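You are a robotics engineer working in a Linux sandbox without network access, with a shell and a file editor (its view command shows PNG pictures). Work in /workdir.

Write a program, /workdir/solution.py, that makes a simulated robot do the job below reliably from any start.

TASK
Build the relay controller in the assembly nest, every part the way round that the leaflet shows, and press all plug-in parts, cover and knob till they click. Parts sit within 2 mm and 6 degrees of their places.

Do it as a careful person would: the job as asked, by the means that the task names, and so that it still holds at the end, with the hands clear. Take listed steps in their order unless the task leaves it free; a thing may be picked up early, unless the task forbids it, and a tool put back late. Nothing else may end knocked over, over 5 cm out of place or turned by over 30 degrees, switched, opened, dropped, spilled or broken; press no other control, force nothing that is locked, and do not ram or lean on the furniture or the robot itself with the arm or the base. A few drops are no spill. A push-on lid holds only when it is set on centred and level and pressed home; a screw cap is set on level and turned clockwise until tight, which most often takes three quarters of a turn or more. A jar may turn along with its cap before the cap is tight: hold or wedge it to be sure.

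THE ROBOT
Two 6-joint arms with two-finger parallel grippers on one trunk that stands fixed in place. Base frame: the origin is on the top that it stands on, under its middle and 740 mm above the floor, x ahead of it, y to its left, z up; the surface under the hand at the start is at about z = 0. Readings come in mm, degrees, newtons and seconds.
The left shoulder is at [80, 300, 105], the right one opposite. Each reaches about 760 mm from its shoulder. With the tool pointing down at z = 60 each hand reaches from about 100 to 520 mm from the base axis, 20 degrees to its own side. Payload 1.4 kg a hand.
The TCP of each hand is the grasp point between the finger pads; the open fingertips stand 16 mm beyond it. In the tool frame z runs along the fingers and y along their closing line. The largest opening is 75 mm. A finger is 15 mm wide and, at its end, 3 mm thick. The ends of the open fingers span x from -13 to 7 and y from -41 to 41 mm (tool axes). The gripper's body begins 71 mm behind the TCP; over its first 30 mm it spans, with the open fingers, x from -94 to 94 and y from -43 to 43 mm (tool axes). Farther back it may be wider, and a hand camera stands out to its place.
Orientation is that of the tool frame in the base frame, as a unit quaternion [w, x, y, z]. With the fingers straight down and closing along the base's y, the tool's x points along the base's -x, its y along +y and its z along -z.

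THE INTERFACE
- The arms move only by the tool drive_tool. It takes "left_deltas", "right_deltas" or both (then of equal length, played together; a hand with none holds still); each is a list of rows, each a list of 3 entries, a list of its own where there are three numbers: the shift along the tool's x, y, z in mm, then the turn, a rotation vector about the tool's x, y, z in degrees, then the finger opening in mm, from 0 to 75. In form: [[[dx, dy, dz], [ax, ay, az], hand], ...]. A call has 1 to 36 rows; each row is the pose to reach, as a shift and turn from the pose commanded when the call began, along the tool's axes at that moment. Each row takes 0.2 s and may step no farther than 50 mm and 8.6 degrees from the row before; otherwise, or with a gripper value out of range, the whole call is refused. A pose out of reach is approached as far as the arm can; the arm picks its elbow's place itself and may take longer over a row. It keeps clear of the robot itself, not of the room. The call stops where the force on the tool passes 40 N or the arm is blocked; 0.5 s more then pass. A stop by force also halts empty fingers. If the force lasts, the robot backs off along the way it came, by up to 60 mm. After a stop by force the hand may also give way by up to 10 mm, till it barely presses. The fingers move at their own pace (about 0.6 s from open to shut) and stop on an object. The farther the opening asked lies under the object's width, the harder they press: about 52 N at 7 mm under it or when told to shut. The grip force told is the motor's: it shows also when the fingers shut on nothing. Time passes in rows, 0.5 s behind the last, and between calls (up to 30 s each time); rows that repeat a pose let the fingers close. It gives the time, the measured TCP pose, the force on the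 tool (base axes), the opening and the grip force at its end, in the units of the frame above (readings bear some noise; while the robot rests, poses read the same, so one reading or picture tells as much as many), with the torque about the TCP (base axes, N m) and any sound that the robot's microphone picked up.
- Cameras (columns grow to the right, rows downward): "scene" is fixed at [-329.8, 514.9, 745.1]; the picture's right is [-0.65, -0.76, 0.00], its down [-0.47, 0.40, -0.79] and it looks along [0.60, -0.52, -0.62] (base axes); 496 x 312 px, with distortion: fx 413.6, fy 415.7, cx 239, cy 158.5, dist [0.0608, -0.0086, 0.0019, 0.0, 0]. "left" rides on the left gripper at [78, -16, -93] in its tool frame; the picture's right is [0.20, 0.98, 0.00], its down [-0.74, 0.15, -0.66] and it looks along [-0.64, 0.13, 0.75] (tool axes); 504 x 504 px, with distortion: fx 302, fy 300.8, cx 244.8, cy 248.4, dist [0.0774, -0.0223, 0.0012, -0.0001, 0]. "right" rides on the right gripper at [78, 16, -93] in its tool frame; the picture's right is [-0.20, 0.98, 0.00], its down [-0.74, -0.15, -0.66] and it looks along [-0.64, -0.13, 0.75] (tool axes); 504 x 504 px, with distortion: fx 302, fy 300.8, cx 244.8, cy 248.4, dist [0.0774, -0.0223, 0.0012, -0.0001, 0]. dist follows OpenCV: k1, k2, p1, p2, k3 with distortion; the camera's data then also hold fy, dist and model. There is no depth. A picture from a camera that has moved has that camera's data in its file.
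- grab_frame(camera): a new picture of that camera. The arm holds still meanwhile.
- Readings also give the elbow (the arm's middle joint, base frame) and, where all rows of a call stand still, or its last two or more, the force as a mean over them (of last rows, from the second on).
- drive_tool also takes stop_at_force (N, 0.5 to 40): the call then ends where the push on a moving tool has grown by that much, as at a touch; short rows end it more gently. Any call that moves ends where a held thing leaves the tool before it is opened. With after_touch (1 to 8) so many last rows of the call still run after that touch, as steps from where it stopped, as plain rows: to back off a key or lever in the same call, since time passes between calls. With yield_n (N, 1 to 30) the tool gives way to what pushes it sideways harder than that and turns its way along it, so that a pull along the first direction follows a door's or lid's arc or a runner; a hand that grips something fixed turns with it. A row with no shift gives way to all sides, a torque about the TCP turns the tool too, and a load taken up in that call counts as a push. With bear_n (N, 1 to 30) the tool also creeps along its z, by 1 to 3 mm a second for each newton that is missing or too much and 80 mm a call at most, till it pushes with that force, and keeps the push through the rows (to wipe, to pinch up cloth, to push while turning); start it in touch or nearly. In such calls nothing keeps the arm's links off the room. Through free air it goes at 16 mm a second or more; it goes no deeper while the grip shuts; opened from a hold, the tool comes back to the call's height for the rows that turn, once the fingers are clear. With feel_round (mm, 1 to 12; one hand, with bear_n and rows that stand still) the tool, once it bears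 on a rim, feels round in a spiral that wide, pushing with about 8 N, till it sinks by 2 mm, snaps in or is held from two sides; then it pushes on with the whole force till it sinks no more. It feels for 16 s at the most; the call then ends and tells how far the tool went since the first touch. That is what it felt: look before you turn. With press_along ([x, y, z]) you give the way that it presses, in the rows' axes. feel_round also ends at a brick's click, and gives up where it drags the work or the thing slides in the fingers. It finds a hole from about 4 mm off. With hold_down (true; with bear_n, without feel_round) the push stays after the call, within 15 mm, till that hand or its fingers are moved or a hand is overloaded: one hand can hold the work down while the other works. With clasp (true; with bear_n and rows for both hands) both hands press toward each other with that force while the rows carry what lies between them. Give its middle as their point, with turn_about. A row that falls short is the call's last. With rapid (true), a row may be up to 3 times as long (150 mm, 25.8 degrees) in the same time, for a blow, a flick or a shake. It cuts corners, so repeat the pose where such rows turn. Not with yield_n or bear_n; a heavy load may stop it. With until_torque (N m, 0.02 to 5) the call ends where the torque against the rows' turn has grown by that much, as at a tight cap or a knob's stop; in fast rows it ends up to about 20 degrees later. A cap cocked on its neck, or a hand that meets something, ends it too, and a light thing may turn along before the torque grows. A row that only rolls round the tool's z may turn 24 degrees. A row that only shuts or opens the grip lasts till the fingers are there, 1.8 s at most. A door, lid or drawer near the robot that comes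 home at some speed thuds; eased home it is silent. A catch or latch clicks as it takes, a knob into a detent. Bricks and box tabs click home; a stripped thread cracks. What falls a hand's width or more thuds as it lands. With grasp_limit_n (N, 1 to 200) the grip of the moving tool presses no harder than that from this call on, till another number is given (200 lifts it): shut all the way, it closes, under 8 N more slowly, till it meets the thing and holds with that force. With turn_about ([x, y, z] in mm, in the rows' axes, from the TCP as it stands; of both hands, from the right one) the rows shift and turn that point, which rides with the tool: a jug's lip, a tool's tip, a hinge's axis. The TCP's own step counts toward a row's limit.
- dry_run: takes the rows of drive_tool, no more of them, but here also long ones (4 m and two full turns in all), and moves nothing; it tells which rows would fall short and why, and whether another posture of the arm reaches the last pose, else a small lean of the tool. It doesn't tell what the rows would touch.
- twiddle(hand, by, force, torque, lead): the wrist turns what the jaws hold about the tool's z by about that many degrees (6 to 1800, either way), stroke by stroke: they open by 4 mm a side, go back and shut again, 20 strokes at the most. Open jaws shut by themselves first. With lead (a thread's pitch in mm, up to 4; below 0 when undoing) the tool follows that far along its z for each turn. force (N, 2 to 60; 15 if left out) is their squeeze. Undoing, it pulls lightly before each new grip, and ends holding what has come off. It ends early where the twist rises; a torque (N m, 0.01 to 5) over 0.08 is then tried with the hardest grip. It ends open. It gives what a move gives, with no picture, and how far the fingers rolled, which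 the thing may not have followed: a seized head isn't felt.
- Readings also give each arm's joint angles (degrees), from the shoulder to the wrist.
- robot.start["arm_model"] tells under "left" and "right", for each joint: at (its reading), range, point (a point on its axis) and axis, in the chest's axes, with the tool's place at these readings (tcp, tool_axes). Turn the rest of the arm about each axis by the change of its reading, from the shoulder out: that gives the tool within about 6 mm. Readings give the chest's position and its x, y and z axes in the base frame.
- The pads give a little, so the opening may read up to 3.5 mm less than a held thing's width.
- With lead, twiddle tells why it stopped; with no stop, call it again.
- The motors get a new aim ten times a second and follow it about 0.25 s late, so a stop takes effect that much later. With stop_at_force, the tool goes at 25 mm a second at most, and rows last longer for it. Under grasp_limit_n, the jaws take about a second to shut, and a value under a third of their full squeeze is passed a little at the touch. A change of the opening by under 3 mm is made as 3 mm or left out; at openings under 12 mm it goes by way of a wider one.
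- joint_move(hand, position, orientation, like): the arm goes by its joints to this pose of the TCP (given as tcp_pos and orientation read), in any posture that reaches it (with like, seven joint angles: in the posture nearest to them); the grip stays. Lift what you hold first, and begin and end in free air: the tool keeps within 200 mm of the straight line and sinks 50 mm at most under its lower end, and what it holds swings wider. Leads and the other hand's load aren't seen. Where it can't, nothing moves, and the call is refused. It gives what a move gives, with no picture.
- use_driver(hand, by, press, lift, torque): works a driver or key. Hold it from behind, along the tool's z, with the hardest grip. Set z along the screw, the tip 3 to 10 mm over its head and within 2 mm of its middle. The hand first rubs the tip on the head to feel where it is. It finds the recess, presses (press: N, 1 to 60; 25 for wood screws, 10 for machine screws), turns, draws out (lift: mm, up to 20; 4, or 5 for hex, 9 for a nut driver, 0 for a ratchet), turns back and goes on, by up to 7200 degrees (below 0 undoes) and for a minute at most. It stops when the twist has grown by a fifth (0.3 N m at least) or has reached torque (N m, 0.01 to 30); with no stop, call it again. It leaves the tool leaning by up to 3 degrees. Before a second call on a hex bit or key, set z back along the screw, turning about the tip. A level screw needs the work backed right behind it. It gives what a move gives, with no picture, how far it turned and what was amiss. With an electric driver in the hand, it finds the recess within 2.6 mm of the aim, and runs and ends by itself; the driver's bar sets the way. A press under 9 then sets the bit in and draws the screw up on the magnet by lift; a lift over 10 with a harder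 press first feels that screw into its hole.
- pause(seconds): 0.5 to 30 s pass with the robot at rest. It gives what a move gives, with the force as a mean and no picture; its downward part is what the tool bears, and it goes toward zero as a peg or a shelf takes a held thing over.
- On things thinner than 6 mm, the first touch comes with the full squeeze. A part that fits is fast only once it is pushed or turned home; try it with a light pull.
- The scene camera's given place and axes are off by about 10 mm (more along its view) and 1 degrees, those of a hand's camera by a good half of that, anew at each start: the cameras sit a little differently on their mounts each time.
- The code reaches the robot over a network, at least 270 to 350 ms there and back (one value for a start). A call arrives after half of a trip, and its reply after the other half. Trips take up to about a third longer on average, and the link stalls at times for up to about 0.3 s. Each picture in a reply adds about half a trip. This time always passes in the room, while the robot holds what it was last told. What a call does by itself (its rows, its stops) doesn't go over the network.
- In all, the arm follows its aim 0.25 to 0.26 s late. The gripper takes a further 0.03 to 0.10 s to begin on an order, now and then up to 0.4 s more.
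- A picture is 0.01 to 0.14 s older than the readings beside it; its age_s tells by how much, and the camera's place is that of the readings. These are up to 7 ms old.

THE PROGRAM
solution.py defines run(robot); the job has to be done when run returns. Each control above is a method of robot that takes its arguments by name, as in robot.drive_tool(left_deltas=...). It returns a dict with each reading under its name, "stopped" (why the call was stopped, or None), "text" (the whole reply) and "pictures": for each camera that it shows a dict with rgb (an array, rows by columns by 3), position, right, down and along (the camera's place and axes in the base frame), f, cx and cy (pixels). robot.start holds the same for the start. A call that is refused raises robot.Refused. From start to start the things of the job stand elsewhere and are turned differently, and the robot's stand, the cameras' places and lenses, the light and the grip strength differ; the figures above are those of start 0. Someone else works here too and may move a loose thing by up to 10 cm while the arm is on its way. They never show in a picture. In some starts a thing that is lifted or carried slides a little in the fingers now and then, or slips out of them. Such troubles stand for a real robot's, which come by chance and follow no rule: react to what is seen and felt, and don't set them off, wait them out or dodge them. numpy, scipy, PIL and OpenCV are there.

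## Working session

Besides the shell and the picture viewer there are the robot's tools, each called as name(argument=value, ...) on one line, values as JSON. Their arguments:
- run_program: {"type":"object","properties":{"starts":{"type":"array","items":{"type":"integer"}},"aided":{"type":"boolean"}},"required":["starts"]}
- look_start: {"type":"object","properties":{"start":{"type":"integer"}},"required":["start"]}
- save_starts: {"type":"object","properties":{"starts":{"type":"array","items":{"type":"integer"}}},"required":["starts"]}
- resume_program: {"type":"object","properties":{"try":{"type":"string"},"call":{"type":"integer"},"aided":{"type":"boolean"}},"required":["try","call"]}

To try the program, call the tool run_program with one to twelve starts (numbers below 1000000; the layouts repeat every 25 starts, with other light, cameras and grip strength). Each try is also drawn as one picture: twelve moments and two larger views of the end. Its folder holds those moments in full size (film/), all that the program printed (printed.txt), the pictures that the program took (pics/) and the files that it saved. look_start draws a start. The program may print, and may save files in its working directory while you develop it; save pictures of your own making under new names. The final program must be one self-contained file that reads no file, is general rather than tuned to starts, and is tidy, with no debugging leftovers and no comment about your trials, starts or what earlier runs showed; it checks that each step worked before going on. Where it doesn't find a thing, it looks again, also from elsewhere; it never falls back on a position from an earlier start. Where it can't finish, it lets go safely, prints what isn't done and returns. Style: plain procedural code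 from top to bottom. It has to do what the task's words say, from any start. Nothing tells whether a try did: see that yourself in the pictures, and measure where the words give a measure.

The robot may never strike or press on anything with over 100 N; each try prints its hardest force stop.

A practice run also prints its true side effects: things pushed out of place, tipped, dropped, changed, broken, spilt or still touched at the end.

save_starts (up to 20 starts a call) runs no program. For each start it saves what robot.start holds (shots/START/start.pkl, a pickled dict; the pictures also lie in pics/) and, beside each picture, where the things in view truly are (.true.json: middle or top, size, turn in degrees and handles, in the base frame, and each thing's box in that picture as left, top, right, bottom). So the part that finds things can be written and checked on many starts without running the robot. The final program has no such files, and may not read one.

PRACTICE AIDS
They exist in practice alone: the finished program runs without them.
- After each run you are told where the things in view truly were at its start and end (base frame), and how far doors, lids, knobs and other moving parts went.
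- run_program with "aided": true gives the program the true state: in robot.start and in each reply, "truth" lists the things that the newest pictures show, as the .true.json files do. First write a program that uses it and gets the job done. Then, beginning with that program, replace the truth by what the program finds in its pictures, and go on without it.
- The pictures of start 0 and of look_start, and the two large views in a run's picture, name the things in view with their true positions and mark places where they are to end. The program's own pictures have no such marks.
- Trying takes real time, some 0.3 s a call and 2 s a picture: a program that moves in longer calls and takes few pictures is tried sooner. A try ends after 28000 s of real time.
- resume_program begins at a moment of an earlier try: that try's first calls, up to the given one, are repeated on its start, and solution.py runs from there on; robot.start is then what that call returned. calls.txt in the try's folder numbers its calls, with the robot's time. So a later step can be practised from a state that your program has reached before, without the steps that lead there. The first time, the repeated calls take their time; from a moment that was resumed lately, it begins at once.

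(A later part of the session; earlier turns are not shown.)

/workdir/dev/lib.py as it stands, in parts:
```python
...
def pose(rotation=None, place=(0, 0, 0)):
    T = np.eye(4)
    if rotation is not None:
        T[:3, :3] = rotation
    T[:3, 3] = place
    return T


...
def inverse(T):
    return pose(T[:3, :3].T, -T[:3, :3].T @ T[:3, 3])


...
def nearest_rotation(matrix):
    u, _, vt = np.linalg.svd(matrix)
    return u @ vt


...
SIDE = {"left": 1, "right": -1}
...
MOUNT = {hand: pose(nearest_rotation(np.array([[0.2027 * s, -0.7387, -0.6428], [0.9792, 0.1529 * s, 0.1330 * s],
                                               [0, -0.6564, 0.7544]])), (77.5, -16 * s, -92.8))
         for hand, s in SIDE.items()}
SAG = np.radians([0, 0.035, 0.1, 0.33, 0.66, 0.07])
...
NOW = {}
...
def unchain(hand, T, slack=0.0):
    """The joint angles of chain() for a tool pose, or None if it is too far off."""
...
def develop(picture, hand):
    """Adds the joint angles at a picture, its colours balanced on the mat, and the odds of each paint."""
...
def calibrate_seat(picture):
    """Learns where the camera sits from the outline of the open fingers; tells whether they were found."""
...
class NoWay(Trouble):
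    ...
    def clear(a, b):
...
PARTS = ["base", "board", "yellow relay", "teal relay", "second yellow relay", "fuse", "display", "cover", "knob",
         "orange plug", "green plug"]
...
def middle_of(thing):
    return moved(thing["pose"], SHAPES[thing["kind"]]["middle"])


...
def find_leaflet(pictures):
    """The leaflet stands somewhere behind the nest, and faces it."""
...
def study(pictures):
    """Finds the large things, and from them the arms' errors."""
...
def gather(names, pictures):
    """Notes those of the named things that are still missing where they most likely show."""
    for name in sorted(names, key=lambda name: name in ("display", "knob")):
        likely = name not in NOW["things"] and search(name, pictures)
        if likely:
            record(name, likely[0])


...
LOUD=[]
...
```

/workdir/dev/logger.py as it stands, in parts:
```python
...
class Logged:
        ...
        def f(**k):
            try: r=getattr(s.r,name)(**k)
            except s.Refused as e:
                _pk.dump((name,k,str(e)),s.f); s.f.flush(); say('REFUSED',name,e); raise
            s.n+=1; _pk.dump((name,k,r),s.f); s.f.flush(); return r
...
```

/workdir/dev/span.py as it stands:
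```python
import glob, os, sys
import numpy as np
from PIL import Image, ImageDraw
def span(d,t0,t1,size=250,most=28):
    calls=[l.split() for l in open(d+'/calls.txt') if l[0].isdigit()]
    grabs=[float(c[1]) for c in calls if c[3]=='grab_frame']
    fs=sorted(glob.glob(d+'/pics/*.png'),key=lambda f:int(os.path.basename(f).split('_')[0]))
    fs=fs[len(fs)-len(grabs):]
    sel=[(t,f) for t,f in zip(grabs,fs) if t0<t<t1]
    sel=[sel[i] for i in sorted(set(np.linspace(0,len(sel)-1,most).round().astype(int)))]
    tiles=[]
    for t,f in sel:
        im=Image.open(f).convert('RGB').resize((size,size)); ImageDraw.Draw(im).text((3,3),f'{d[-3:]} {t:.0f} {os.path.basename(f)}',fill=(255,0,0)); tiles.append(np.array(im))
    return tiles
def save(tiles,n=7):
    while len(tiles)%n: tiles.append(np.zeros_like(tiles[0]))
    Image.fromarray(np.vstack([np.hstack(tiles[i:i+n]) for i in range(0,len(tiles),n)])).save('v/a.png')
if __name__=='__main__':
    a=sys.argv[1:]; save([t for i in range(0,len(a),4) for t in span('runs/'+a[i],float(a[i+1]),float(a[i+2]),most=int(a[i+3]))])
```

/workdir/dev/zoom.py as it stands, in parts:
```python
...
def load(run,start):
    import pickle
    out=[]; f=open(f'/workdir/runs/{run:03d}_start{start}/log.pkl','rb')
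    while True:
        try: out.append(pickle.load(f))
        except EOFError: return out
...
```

View /workdir/v/a.png

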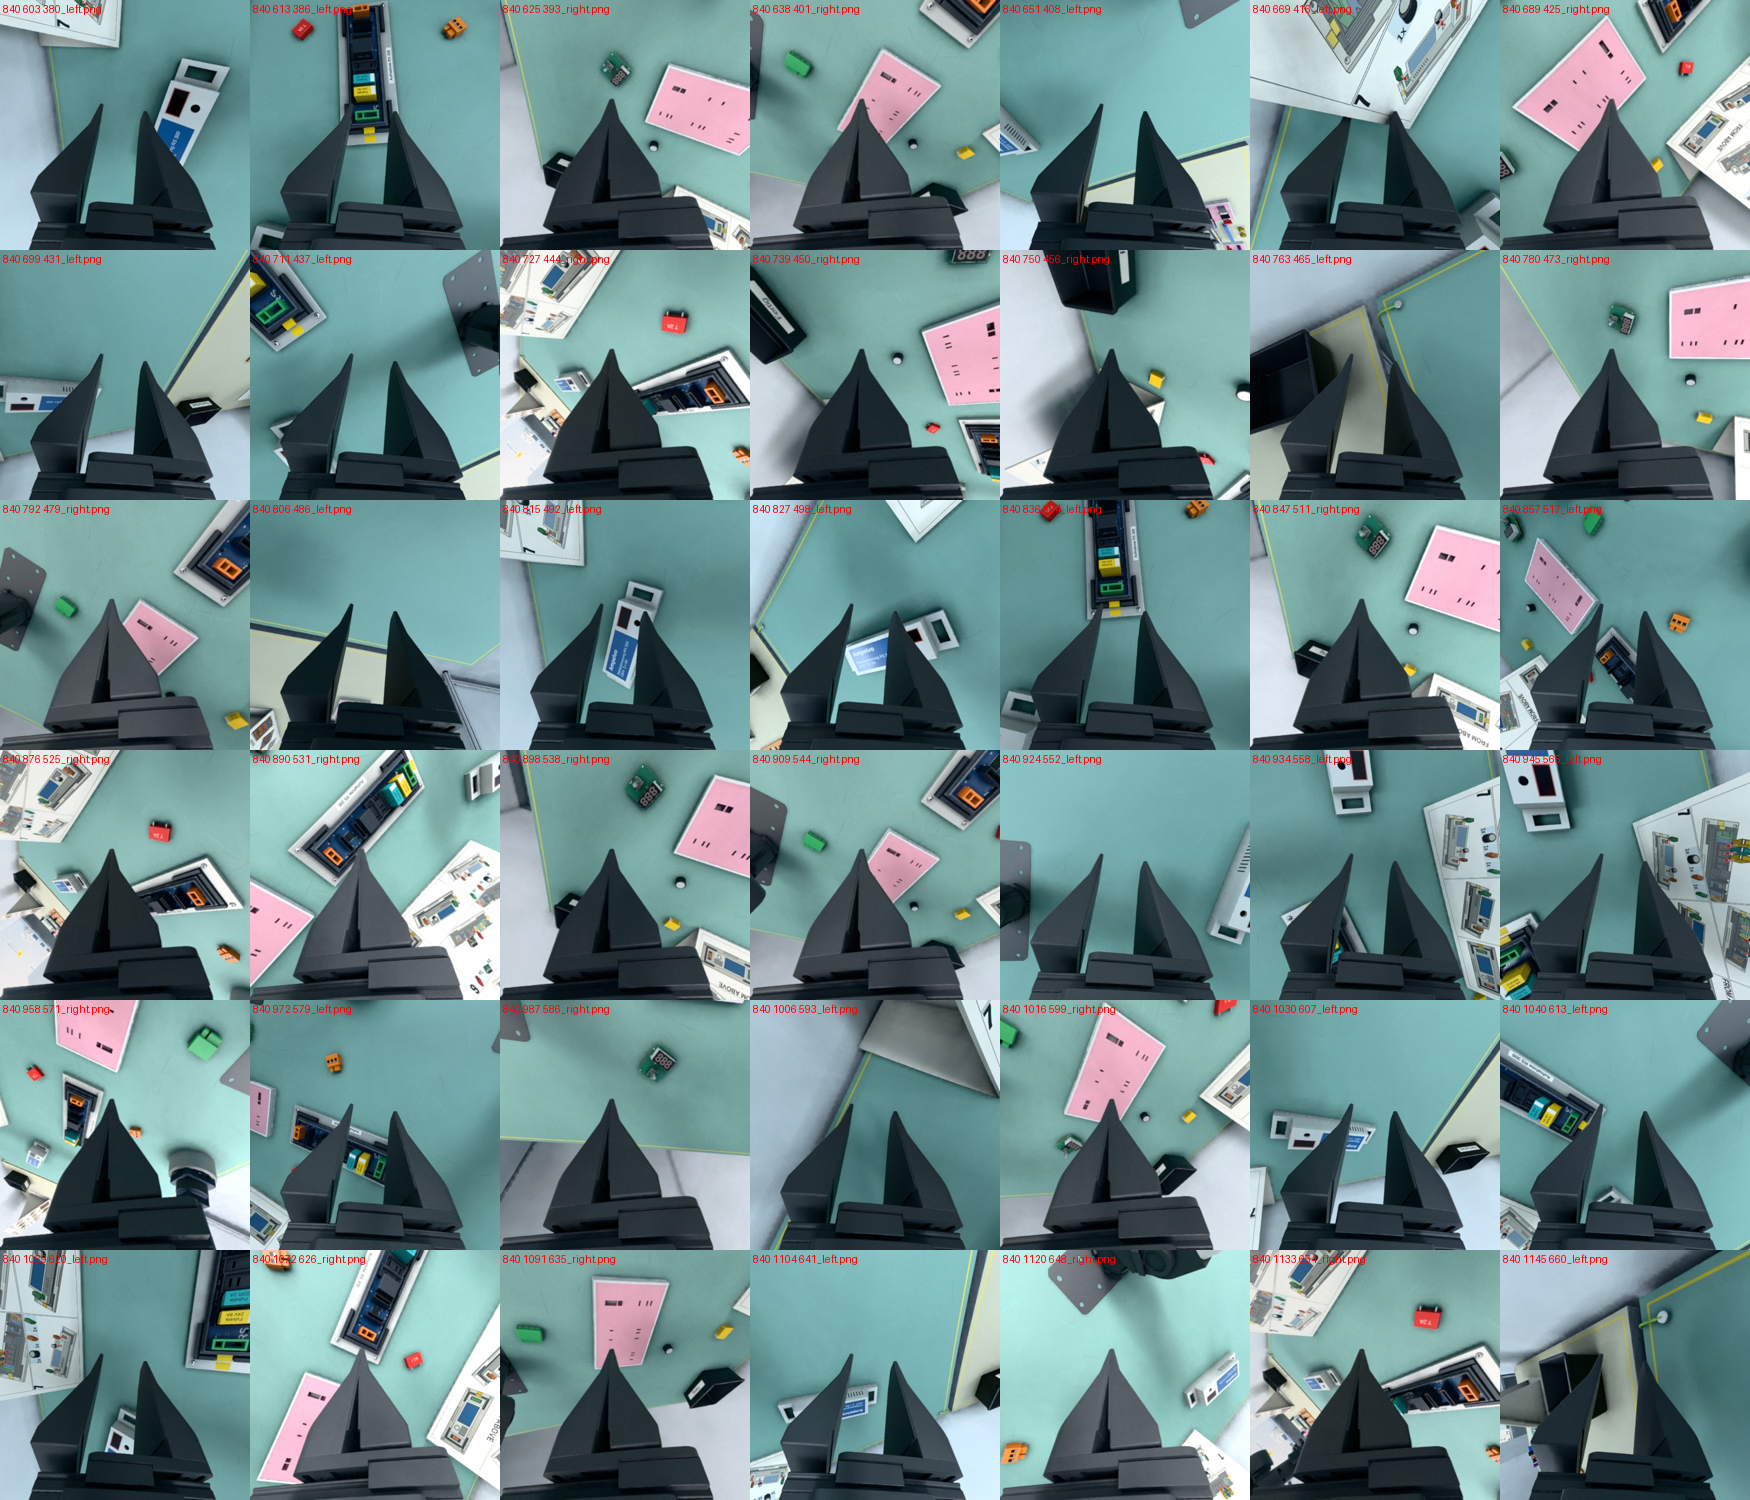

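```bash
cd /workdir && ./build.sh final && cat > dev/resurvey.py <<'EOF'
"""Replays the survey of a try from its saved pictures."""
import sys, glob, os, json
import lib
from lib import *
from PIL import Image
np.set_printoptions(precision=1, suppress=True, linewidth=200)
def load_pic(f):
    p = json.load(open(f[:-4] + '.json')); p['rgb'] = np.array(Image.open(f).convert('RGB')); return p
def files(d): return sorted([f for f in glob.glob(d + '/pics/*.png') if 'scene' not in f], key=lambda f: int(os.path.basename(f).split('_')[0]))
def hand_of(f): return os.path.basename(f)[:-4].split('_')[1]
def joints_of(p, hand):
    flange = pose(nearest_rotation(np.column_stack([p[k] for k in ("right", "down", "along")])), p["position"])
    return unchain(hand, flange @ inverse(MOUNT[hand]), slack=1)
class R: n = 0
def survey_pictures(d):
    fs = files(d)
    NOW.clear()
    NOW.update(robot=R(), joints={}, gap={h: 75 for h in SIDE}, opening={}, things={}, held={}, registered={}, sightings=[], misses=[], fumbles=[],
               clicks=0, doubt=0, chance=np.random.default_rng(0), balance={h: np.ones(3) for h in SIDE}, trim={h: np.zeros(6) for h in SIDE},
               learnt={h: np.concatenate([np.zeros(12), SAG, np.zeros(6)]) for h in SIDE})
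    pictures = []
    for k in range(7):
        pair = {hand_of(f): load_pic(f) for f in fs[2 * k:2 * k + 2]}
        NOW['joints'] = {h: joints_of(pair[h], h) for h in SIDE}
        NOW['gap'] = {h: [75, 35, 0][min(k, 2)] for h in SIDE}
        got = [develop(pair[h], h) for h in SIDE] if k else [calibrate_seat(develop(pair[h], h)) for h in SIDE]
        pictures += got if k else []
    for p in pictures[:2]: calibrate_seat(p)
    study(pictures)
    return pictures
def show():
    for n, t in NOW['things'].items():
        print('  %-20s' % n, middle_of(t), round(np.degrees(np.arctan2(t['pose'][1, 0], t['pose'][0, 0]))))
if __name__ == '__main__':
    lib.LOUD.append(1)
    for d in sys.argv[1:]:
        print(d); P = survey_pictures('/workdir/runs/' + d); find_leaflet(P); gather(["bin"] + PARTS + ["second bin"], P); show()
EOF
cd dev && python resurvey.py 037_start840 038_start840 034_start815; grep -n "leaflet" ../src/30_shapes.py ../src/35_bulk.py ../src/40_vision.py ../src/50_calibration.py | cut -c1-220; nproc
```

```text
037_start840
  nest                 [298.9  30.1   4.1] -90
  tray                 [ 295.4 -239.7    7. ] 90
  board                [121.9 127.7   4.9] 57
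  cover                [448.  355.7  19.3] -105
  base                 [255.7 377.9   5. ] -134
  leaflet              [556.  -66.3 132.5] -92
  bin                  [ 634.1 -465.6   29.4] -103
  yellow relay         [ 437.  -190.9    8.5] -93
  teal relay           [417.3  22.    5.5] -163
  second yellow relay  [807.2 187.4  23. ] 84
  fuse                 [408.8 -58.6   5.6] 10
  orange plug          [154.4 -23.    7.5] 152
  green plug           [ 138.7 -238.5    5.3] -84
  second bin           [623.3 838.   30.9] -91
  display              [ 272.9 -405.7   13.5] -9
  knob                 [ 409.  -288.5   10.4] -84
038_start840
  nest                 [298.5  30.2   4.1] -90
  tray                 [ 295.1 -239.6    7. ] 90
  board                [121.4 127.8   4.9] 57
  cover                [447.5 355.9  19.3] -105
  base                 [255.2 378.1   5. ] -134
  leaflet              [559.   20.3 133.2] -92
  bin                  [ 633.3 -467.4   30.8] -99
  yellow relay         [ 535.5 -250.5    9.3] 49
  teal relay           [415.5  23.    6.9] -114
  second yellow relay  [ 438.6 -189.9    7.1] 160
  fuse                 [408.4 -57.8   5.5] 150
  orange plug          [154.5 -23.2   7.4] 139
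  green plug           [ 138.7 -240.3    4.8] 162
  second bin           [615.8 852.3  31.1] 101
  display              [ 274.7 -407.7   10.7] -3
  knob                 [ 408.1 -287.9   10.9] -79
034_start815
  nest                 [299.7  30.    4. ] -90
  tray                 [ 295.5 -240.1    7. ] 90
  board                [122.6 128.    5. ] 57
  cover                [449.7 355.2  19.3] -105
  base                 [258.1 377.5   5. ] -134
  leaflet              [560.6  19.3 133.1] -92
  bin                  [ 639.4 -472.    25.3] -102
  yellow relay         [ 438.1 -191.8    6.4] 66
  teal relay           [416.7  21.8   6.6] 177
  second yellow relay  [ 536.2 -252.     6.9] 35
  fuse                 [409.7 -58.4   5.1] 176
  orange plug          [154.  -20.4   7.2] -73
  green plug           [ 138.5 -239.4   -0.3] 74
  second bin           [620.6 853.5  29.6] 75
  display              [ 276.6 -409.     4.9] -24
  knob                 [ 409.5 -289.9    9.2] -40
../src/30_shapes.py:185:    "leaflet": make_shape([(LEAFLET, "pale")], 3.0, None, [[(x, y - 5, z) for x, y, z in LEAFLET] + box(210, (0, 96.5), (0, 0))]),
../src/35_bulk.py:53:    """The table of the mat, the robot's fixed parts, the wall behind the leaflet and all things at rest but those to skip.
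../src/35_bulk.py:55:    The leaflet is only card: the more often a step has failed, the nearer to it the hands may come.
../src/35_bulk.py:61:            if thing["kind"] == "leaflet":
../src/40_vision.py:416:            "bin": "dark", "leaflet": "pale"}
../src/40_vision.py:429:SHAPES["leaflet"].update(
2
```

```bash
cd /workdir && sed -n 408,445p src/40_vision.py; grep -n "^LEAFLET\|^WALL" -A1 src/*.py; sed -n 305,320p src/40_vision.py; grep -n "^def fit" -A34 src/40_vision.py; cat dev/lay.py | head -20; cat > dev/leafcache.py <<'EOF'
import sys, pickle, re
from resurvey import *
part = int(sys.argv[1])
ds = sorted(d for d in glob.glob('/workdir/runs/0*_start*') if int(d.split('/')[-1][:3]) in (37, 36, 34, 33, 38, 35, 32, 30, 25))[::-1]
os.makedirs('/tmp/leaf', exist_ok=True)
for d in ds[part::2]:
    out = '/tmp/leaf/' + d.split('/')[-1] + '.pkl'
    if os.path.exists(out): continue
    try:
        P = survey_pictures(d)
        keep = ('rgb', 'position', 'right', 'down', 'along', 'f', 'cx', 'cy', 'fy', 'dist', 'hand', 'joints', 'hands', 'colour', 'odds', 'ground', 'covered', 'robot', 'hidden')
        state = {k: v for k, v in NOW.items() if k not in ('robot', 'sightings')}
        pickle.dump((state, [(p['hands'], p['hand']) for p in P]), open(out, 'wb'))
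    except Exception as e: print(d, 'failed', repr(e))
EOF
cd dev; export OMP_NUM_THREADS=1 OPENBLAS_NUM_THREADS=1; (nohup python leafcache.py 0 > /tmp/lc0.txt 2>&1 &); (nohup python leafcache.py 1 > /tmp/lc1.txt 2>&1 &); sleep 45; ls /tmp/leaf | wc -l
```

```text
    for k in np.argsort(-scores):
        if all(mm > 0.3 * shape["radius"] or degrees > 25 for mm, degrees in (apart(poses[k], T) for T, _ in likely)):
            likely.append((poses[k], scores[k]))
    return likely


TELLTALE = {"nest": "dark", "base": "grey", "board": "blue", "cover": "blue", "yellow relay": "yellow", "teal relay": "teal",
            "fuse": "red", "orange plug": "orange", "green plug": "green", "display": "pcb", "knob": "pale", "tray": "pink",
            "bin": "dark", "leaflet": "pale"}
UPSET_TELLTALES = {"knob": ["dark"], "display": ["pcb", "olive"], "cover": ["pale"]}
TOPPLERS = ("yellow relay", "teal relay", "fuse", "orange plug", "green plug")

# The poses in which each kind of thing can rest on the mat, the usual ones first. The topplers can't stand on their pins.
FACES = [hinge(0, np.radians(angle)) for angle in (0, 90, 180, 270)] + [pitched(-90), pitched(90)]
TURNS = dict({kind: FACES[::-1] for kind in TOPPLERS}, knob=FACES, cover=FACES[:4],
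             display=[hinge(0, np.radians(angle)) for angle in (0, 106, -153, -107, -38)]
             + [pitched(angle) for angle in (55, -55, 120, -120)])
RESTS = {kind: [raised(T, -moved(T, shape["dots"][:, :3])[:, 2].min(initial=0)) for T in TURNS.get(kind, FACES[:1])]
         for kind, shape in SHAPES.items()}
for each in SHAPES:
    add_patches(each)
SHAPES["leaflet"].update(
    patches=np.array([(x, -96.5 + 0.5075 * z, z, 0, -0.89, 0.45, PAINTS.index("pale"))
                      for z in (3, 9, 20, 45) for x in np.linspace(-205, 205, 21)]),
    halo=np.array([(x, y, 0, 0, 0, 1, 0, 0, -1) for x, y in [*itertools.product(np.linspace(-205, 205, 15), (-102, -115)),
                                                           *itertools.product((-230, -217, 217, 230), (-98, -92, -86, -80))]]))
src/30_shapes.py:166:LEAFLET = [(x, y, z) for x in (-210, 210) for y, z in ((-96.5, 0), (38, 265), (40, 264), (-94.5, 0))]
src/30_shapes.py-167-
--
src/35_bulk.py:11:WALL = make_bulk([box(2000, (100, 200), 2000)], 4000)
src/35_bulk.py-12-MARK = make_bulk([box((-125, -111), 10, (7, 9))])
def likeness(pictures, shape, poses):
    """From -1 to 1: how well the colours in some pictures agree with a shape at each of several poses."""
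    patches, halo = shape["patches"], shape["halo"]
    points = np.vstack([patches[:, :3], halo[:, :3]]).T.astype(np.float32)
    paints, inner = patches[:, 6].astype(int), len(patches)
    main = np.bincount(paints).argmax()
    total, trust = np.zeros(len(poses)), np.zeros(len(poses))
    for picture in pictures:
        local = (inverse(camera_pose(picture)) @ poses).astype(np.float32)
        middle = local[:, :3, :3] @ shape["middle"] + local[:, :3, 3]
        near = np.flatnonzero((np.abs(middle[:, :2]).max(1) < 0.85 * middle[:, 2] + shape["radius"]) & (middle[:, 2] > 20))
        R = local[near, :3, :3]
        seen = (R @ points).transpose(0, 2, 1) + local[near, None, :3, 3]
        pixels = (project(picture, seen) + 0.5).astype(np.int32)
        column, row = pixels[..., 0].clip(0, 503), pixels[..., 1].clip(0, 503)
        shown = (column == pixels[..., 0]) & (row == pixels[..., 1]) & (seen[..., 2] > 15) & ~picture["hidden"][row, column]
180:def fit(views, shape, T, spread, widths=(4, 2, 1.2, 0.8), frame=None, play=(1, 0, 0.3)):
181-    """Draws a shape onto the edges in some views. spread tells how far T may be off, in mm and degrees along the axes of frame.
182-
183-    Gives the pose, the share of the edges that were found, and a sighting for each view that shows the shape.
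184-    """
185-    frame = pose(None, moved(T, shape["middle"])) if frame is None else frame
186-    local, state, offsets = inverse(frame) @ T, np.zeros(6), np.zeros((len(views), 6))
187-    for width in widths:
188-        terms = [edge_term(view, shape, frame @ twist(state) @ twist(offset), local, width, play if len(views) > 1 else (0, 0, 0))
189-                 for view, offset in zip(views, offsets)]
190-        terms = [dict(term, view=k, before=offsets[k].copy()) for k, term in enumerate(terms) if term]
191-        if not terms:
192-            return T, 0.0, []
193-        state = untwist(twist(state) @ twist(best_step(terms, np.diag(1 / variances(spread)), state, width)))
194-        for term in terms:
195-            offsets[term["view"]] = term["offset"]
196-    sightings = [sighting_of(term) for term in terms]
197-    return frame @ twist(state) @ local, share_found(sightings), sightings
198-
199-
200-# Ranges of hue (degrees), saturation and brightness of each paint, once the colours are balanced on the mat.
201-TINTS = {"mat": (152, 190, 0.115, 0.4, 65, 235), "pale": (-99, 399, -1, 0.13, 95, 999), "dark": (-99, 399, -1, 2, -99, 92),
202-         "yellow": (39, 62, 0.3, 2, 70, 999), "orange": (11, 38, 0.35, 2, 50, 999), "red": (-14, 10, 0.4, 2, 50, 999),
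203-         "teal": (175, 192, 0.41, 2, 55, 999), "green": (115, 155, 0.37, 2, 40, 999), "pcb": (154, 174, 0.38, 2, 40, 220),
204-         "olive": (66, 102, 0.22, 2, 55, 999), "blue": (196, 226, 0.36, 2, 52, 999), "pink": (-45, -6, 0.1, 0.4, 110, 999),
205-         "grey": (190, 270, -1, 0.4, -99, 160)}
206-
207-
208-def tint_table():
209-    """For 64 levels of red, green and blue: the odds, from 0 to 255, of each paint."""
210-    levels = np.arange(64, dtype=np.float32) * 5 + 2.5
211-    hue, saturation, value = cv2.cvtColor(np.array(np.meshgrid(levels, levels, levels, indexing="ij")).reshape(3, 1, -1).T.copy(),
212-                                          cv2.COLOR_RGB2HSV)[:, 0].T
213-    odds = np.ones((len(hue), len(PAINTS)))
214-    for paint, ranges in TINTS.items():
import json,glob,numpy as np
SH={'dark grey housing base':'base','blue main board':'board','yellow plug-in relay':'yellow','teal plug-in relay':'teal','red fuse carrier':'fuse','green terminal plug':'green','orange terminal plug':'orange','small display board':'display','pale grey housing cover':'cover','black knob':'knob','foam kit tray':'tray','controller leaflet':'leaflet','finished goods bin':'bin'}
def things(n):
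    out={}
    for f in sorted(glob.glob(f'/workdir/shots/{n}/pics/*.true.json')):
        for t in json.load(open(f))['things']:
            out[(SH.get(t['name'],t['name']),)+tuple(t['centre'])]=t
    return [(k[0],t) for k,t in out.items()]
8
```

```bash
cd /workdir && ls runs/037_start841/film && awk '$2>250 && $2<640' runs/037_start841/calls.txt | sed 's/ s drive_tool/ d/; s/ s grab_frame/ G/; s/ s joint_move/ J/' | tr '\n' '|'; python dev/span.py 037_start841 330 640 42
```

```text
00_0s.png
01_56s.png
02_96s.png
03_141s.png
04_218s.png
05_309s.png
06_422s.png
07_584s.png
08_809s.png
09_951s.png
10_1112s.png
11_1281s.png
133 257.6 d|134 257.9 G|135 258.5 G|136 260.3 d|137 260.7 G|138 261.2 G|139 263.1 d|140 264.1 d|141 265.8 d|142 266.1 G|143 266.6 G|144 271.0 d|145 272.1 J|146 272.5 G|147 273.0 G|148 275.0 d|149 275.4 G|150 276.0 G|151 277.8 d|152 279.6 d|153 279.9 G|154 280.5 G|155 284.9 d|156 286.0 J|157 287.8 d|158 289.1 d|159 293.6 d|160 300.5 d|161 300.9 G|162 308.7 d|163 309.1 G|164 315.3 d|165 320.5 d|166 320.8 G|167 322.3 d|168 323.9 d|169 325.1 d|170 326.6 d|171 327.7 d|172 329.1 d|173 329.5 G|174 334.7 d|175 335.0 G|176 337.1 d|177 338.4 d|178 339.6 d|179 342.2 d|180 342.5 G|181 348.5 d|182 348.9 G|183 354.7 d|184 359.2 d|185 359.6 G|186 361.0 d|187 362.1 d|188 363.6 d|189 364.7 d|190 366.1 d|191 367.2 d|192 368.6 d|193 369.0 G|194 372.1 d|195 372.4 G|196 377.2 d|197 377.5 G|198 379.0 d|199 380.4 d|200 381.9 d|201 383.0 d|202 384.3 d|203 385.7 d|204 386.1 G|205 390.7 d|206 394.5 d|207 401.0 d|208 401.3 G|209 401.8 G|210 403.6 d|211 404.0 G|212 404.5 G|213 406.4 d|214 408.0 d|215 408.4 G|216 409.0 G|217 413.4 d|218 414.4 J|219 414.8 G|220 415.3 G|221 417.1 d|222 417.4 G|223 418.0 G|224 419.8 d|225 421.5 d|226 421.8 G|227 422.4 G|228 426.9 d|229 427.9 J|230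 428.3 G|231 428.8 G|232 430.6 d|233 430.9 G|234 431.4 G|235 433.2 d|236 434.8 d|237 435.2 G|238 435.7 G|239 440.1 d|240 441.2 J|241 441.7 G|242 442.2 G|243 444.3 d|244 444.7 G|245 445.2 G|246 447.0 d|247 448.1 d|248 449.2 d|249 450.9 d|250 451.3 G|251 451.8 G|252 456.3 d|253 457.4 J|254 457.8 G|255 458.3 G|256 460.2 d|257 460.5 G|258 461.1 G|259 463.0 d|260 464.6 d|261 465.0 G|262 465.5 G|263 469.9 d|264 471.0 J|265 471.3 G|266 471.9 G|267 473.8 d|268 481.6 d|269 481.9 G|270 482.5 G|271 484.2 d|272 485.3 d|273 486.3 d|274 487.4 d|275 489.1 d|276 489.4 G|277 490.0 G|278 496.1 d|279 497.1 J|280 497.5 G|281 498.0 G|282 501.7 d|283 502.1 G|284 502.6 G|285 506.2 d|286 507.3 d|287 509.0 d|288 509.4 G|289 509.9 G|290 512.7 d|291 513.8 J|292 514.1 G|293 514.6 G|294 516.5 d|295 516.8 G|296 517.3 G|297 521.3 d|298 522.5 d|299 523.6 d|300 525.2 d|301 525.6 G|302 526.1 G|303 529.7 d|304 530.0 G|305 530.6 G|306 534.2 d|307 535.3 d|308 536.4 d|309 537.4 d|310 538.5 d|311 540.2 d|312 540.6 G|313 541.1 G|314 545.5 d|315 546.5 J|316 546.9 G|317 547.4 G|318 549.3 d|319 549.6 G|320 550.2 G|321 552.1 d|322 553.2 d|323 554.2 d|324 555.9 d|325 556.2 G|326 556.8 G|327 562.4 d|328 563.5 J|329 563.8 G|330 564.3 G|331 567.3 d|332 568.4 d|333 569.5 d|334 570.6 d|335 575.8 d|336 583.9 d|337 585.4 d|338 585.8 G|339 587.9 d|340 589.1 d|341 590.4 d|342 592.9 d|343 593.2 G|344 599.3 d|345 599.7 G|346 607.4 d|347 607.7 G|348 609.2 d|349 610.6 d|350 611.7 d|351 613.4 d|352 614.5 d|353 616.0 d|354 616.3 G|355 624.7 d|356 626.2 d|357 632.2 d|358 632.6 G|359 633.1 G|360 634.8 d|361 635.2 G|362 635.9 G|363 637.5 d|364 639.2 d|365 639.5 G|
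```

View /workdir/v/a.png

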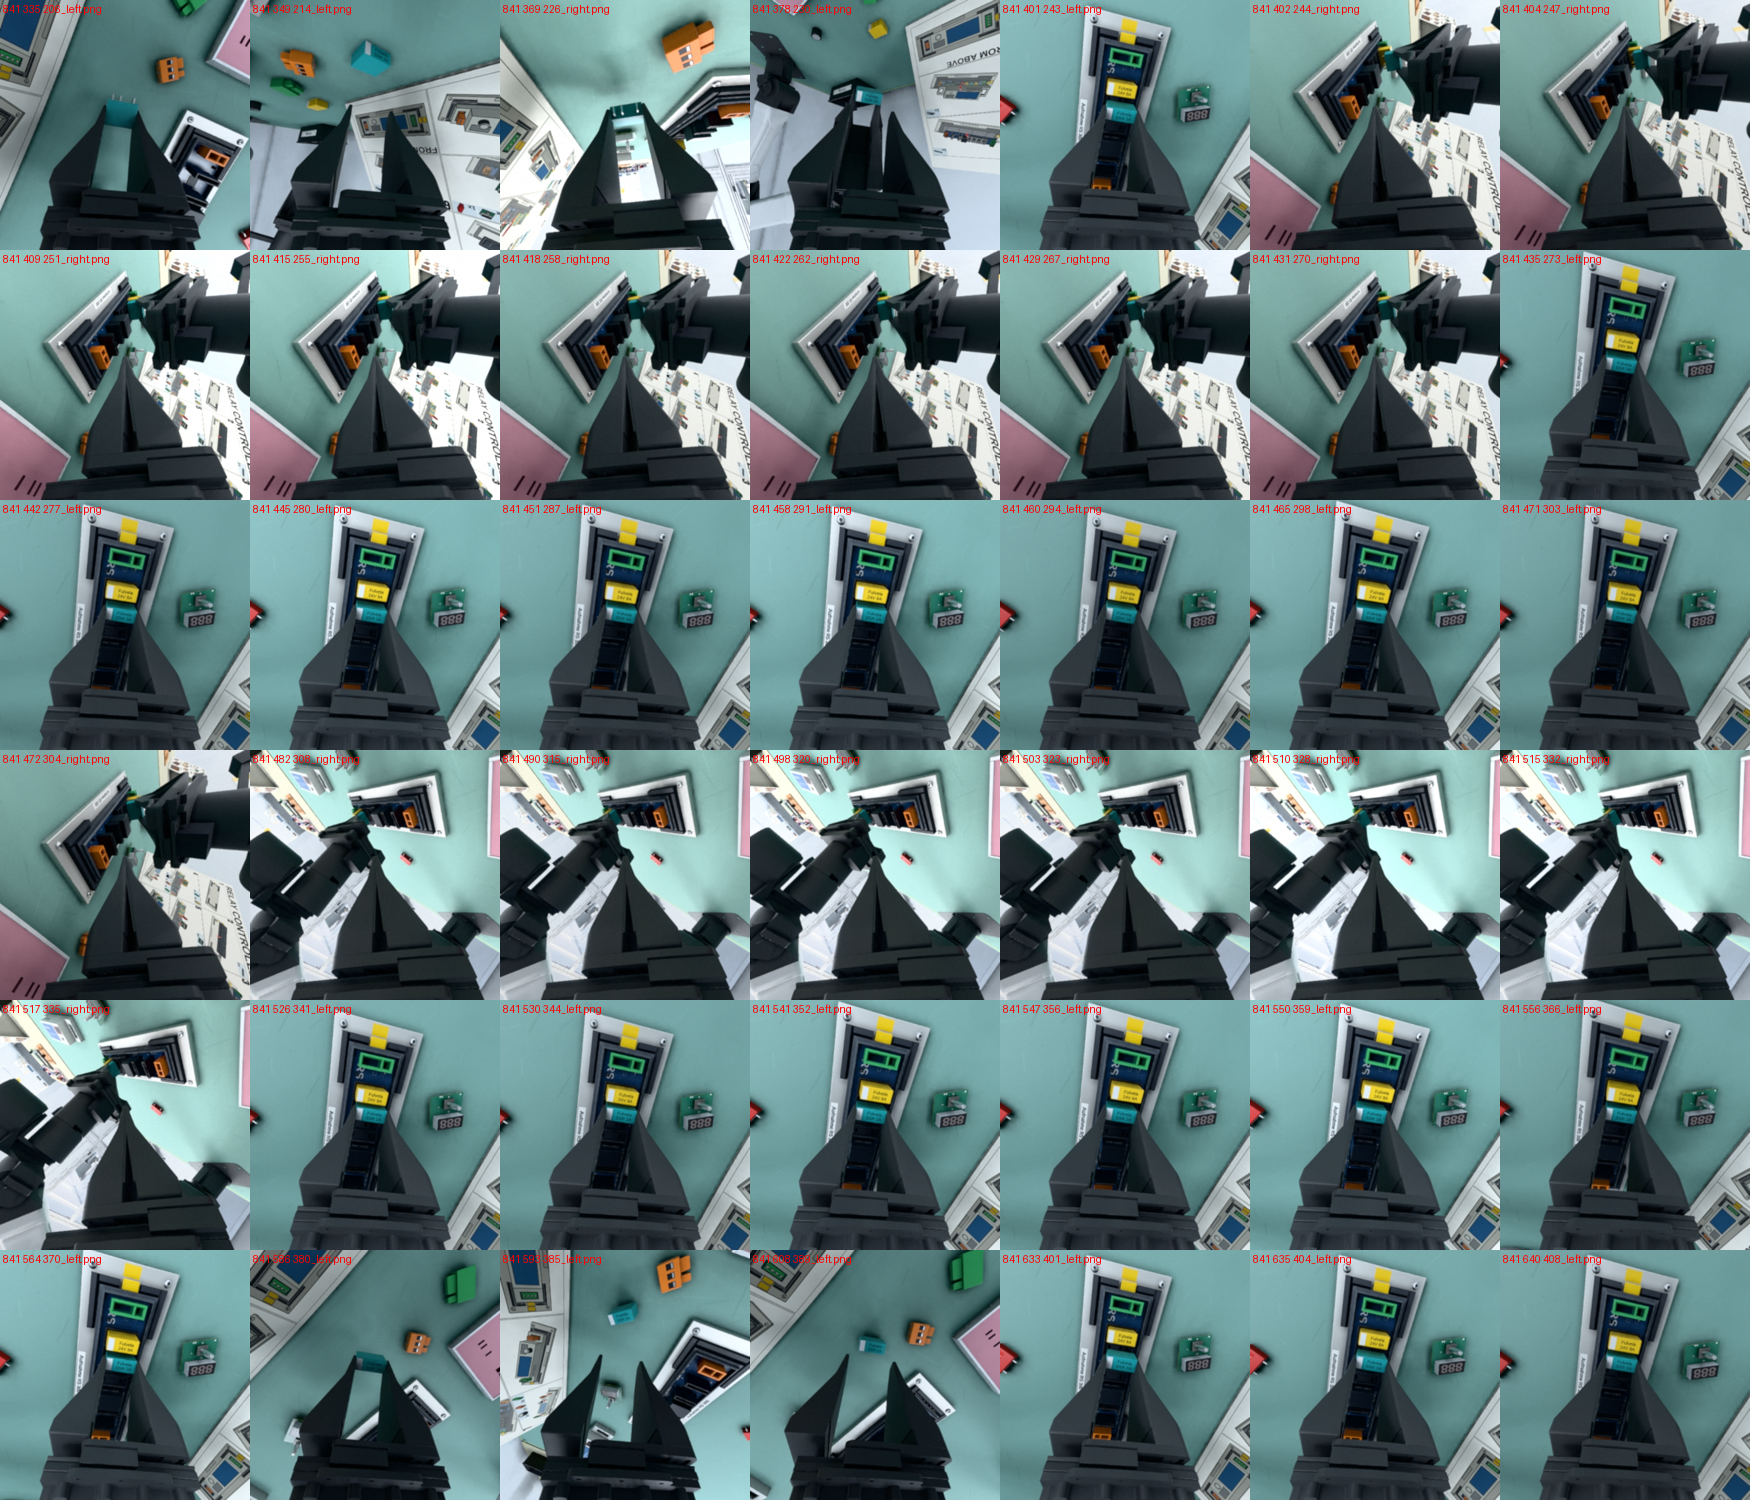

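```bash
cd /workdir; ps aux | grep -E "python|leafcache" | grep -v grep; tail -3 /tmp/lc0.txt /tmp/lc1.txt; ls /tmp/leaf | wc -l; cat dev/leafcache.py; cmp solution.py solution_final_v2.py && echo same; diff -r src src_final2 && echo srcsame
```

```text
16
import sys, pickle, re
from resurvey import *
part = int(sys.argv[1])
ds = sorted(d for d in glob.glob('/workdir/runs/0*_start*') if int(d.split('/')[-1][:3]) in (37, 36, 34, 33, 38, 35, 32, 30, 25))[::-1]
os.makedirs('/tmp/leaf', exist_ok=True)
for d in ds[part::2]:
    out = '/tmp/leaf/' + d.split('/')[-1] + '.pkl'
    if os.path.exists(out): continue
    try:
        P = survey_pictures(d)
        keep = ('rgb', 'position', 'right', 'down', 'along', 'f', 'cx', 'cy', 'fy', 'dist', 'hand', 'joints', 'hands', 'colour', 'odds', 'ground', 'covered', 'robot', 'hidden')
        state = {k: v for k, v in NOW.items() if k not in ('robot', 'sightings')}
        pickle.dump((state, [(p['hands'], p['hand']) for p in P]), open(out, 'wb'))
    except Exception as e: print(d, 'failed', repr(e))
same
srcsametail: option used in invalid context -- 3
```

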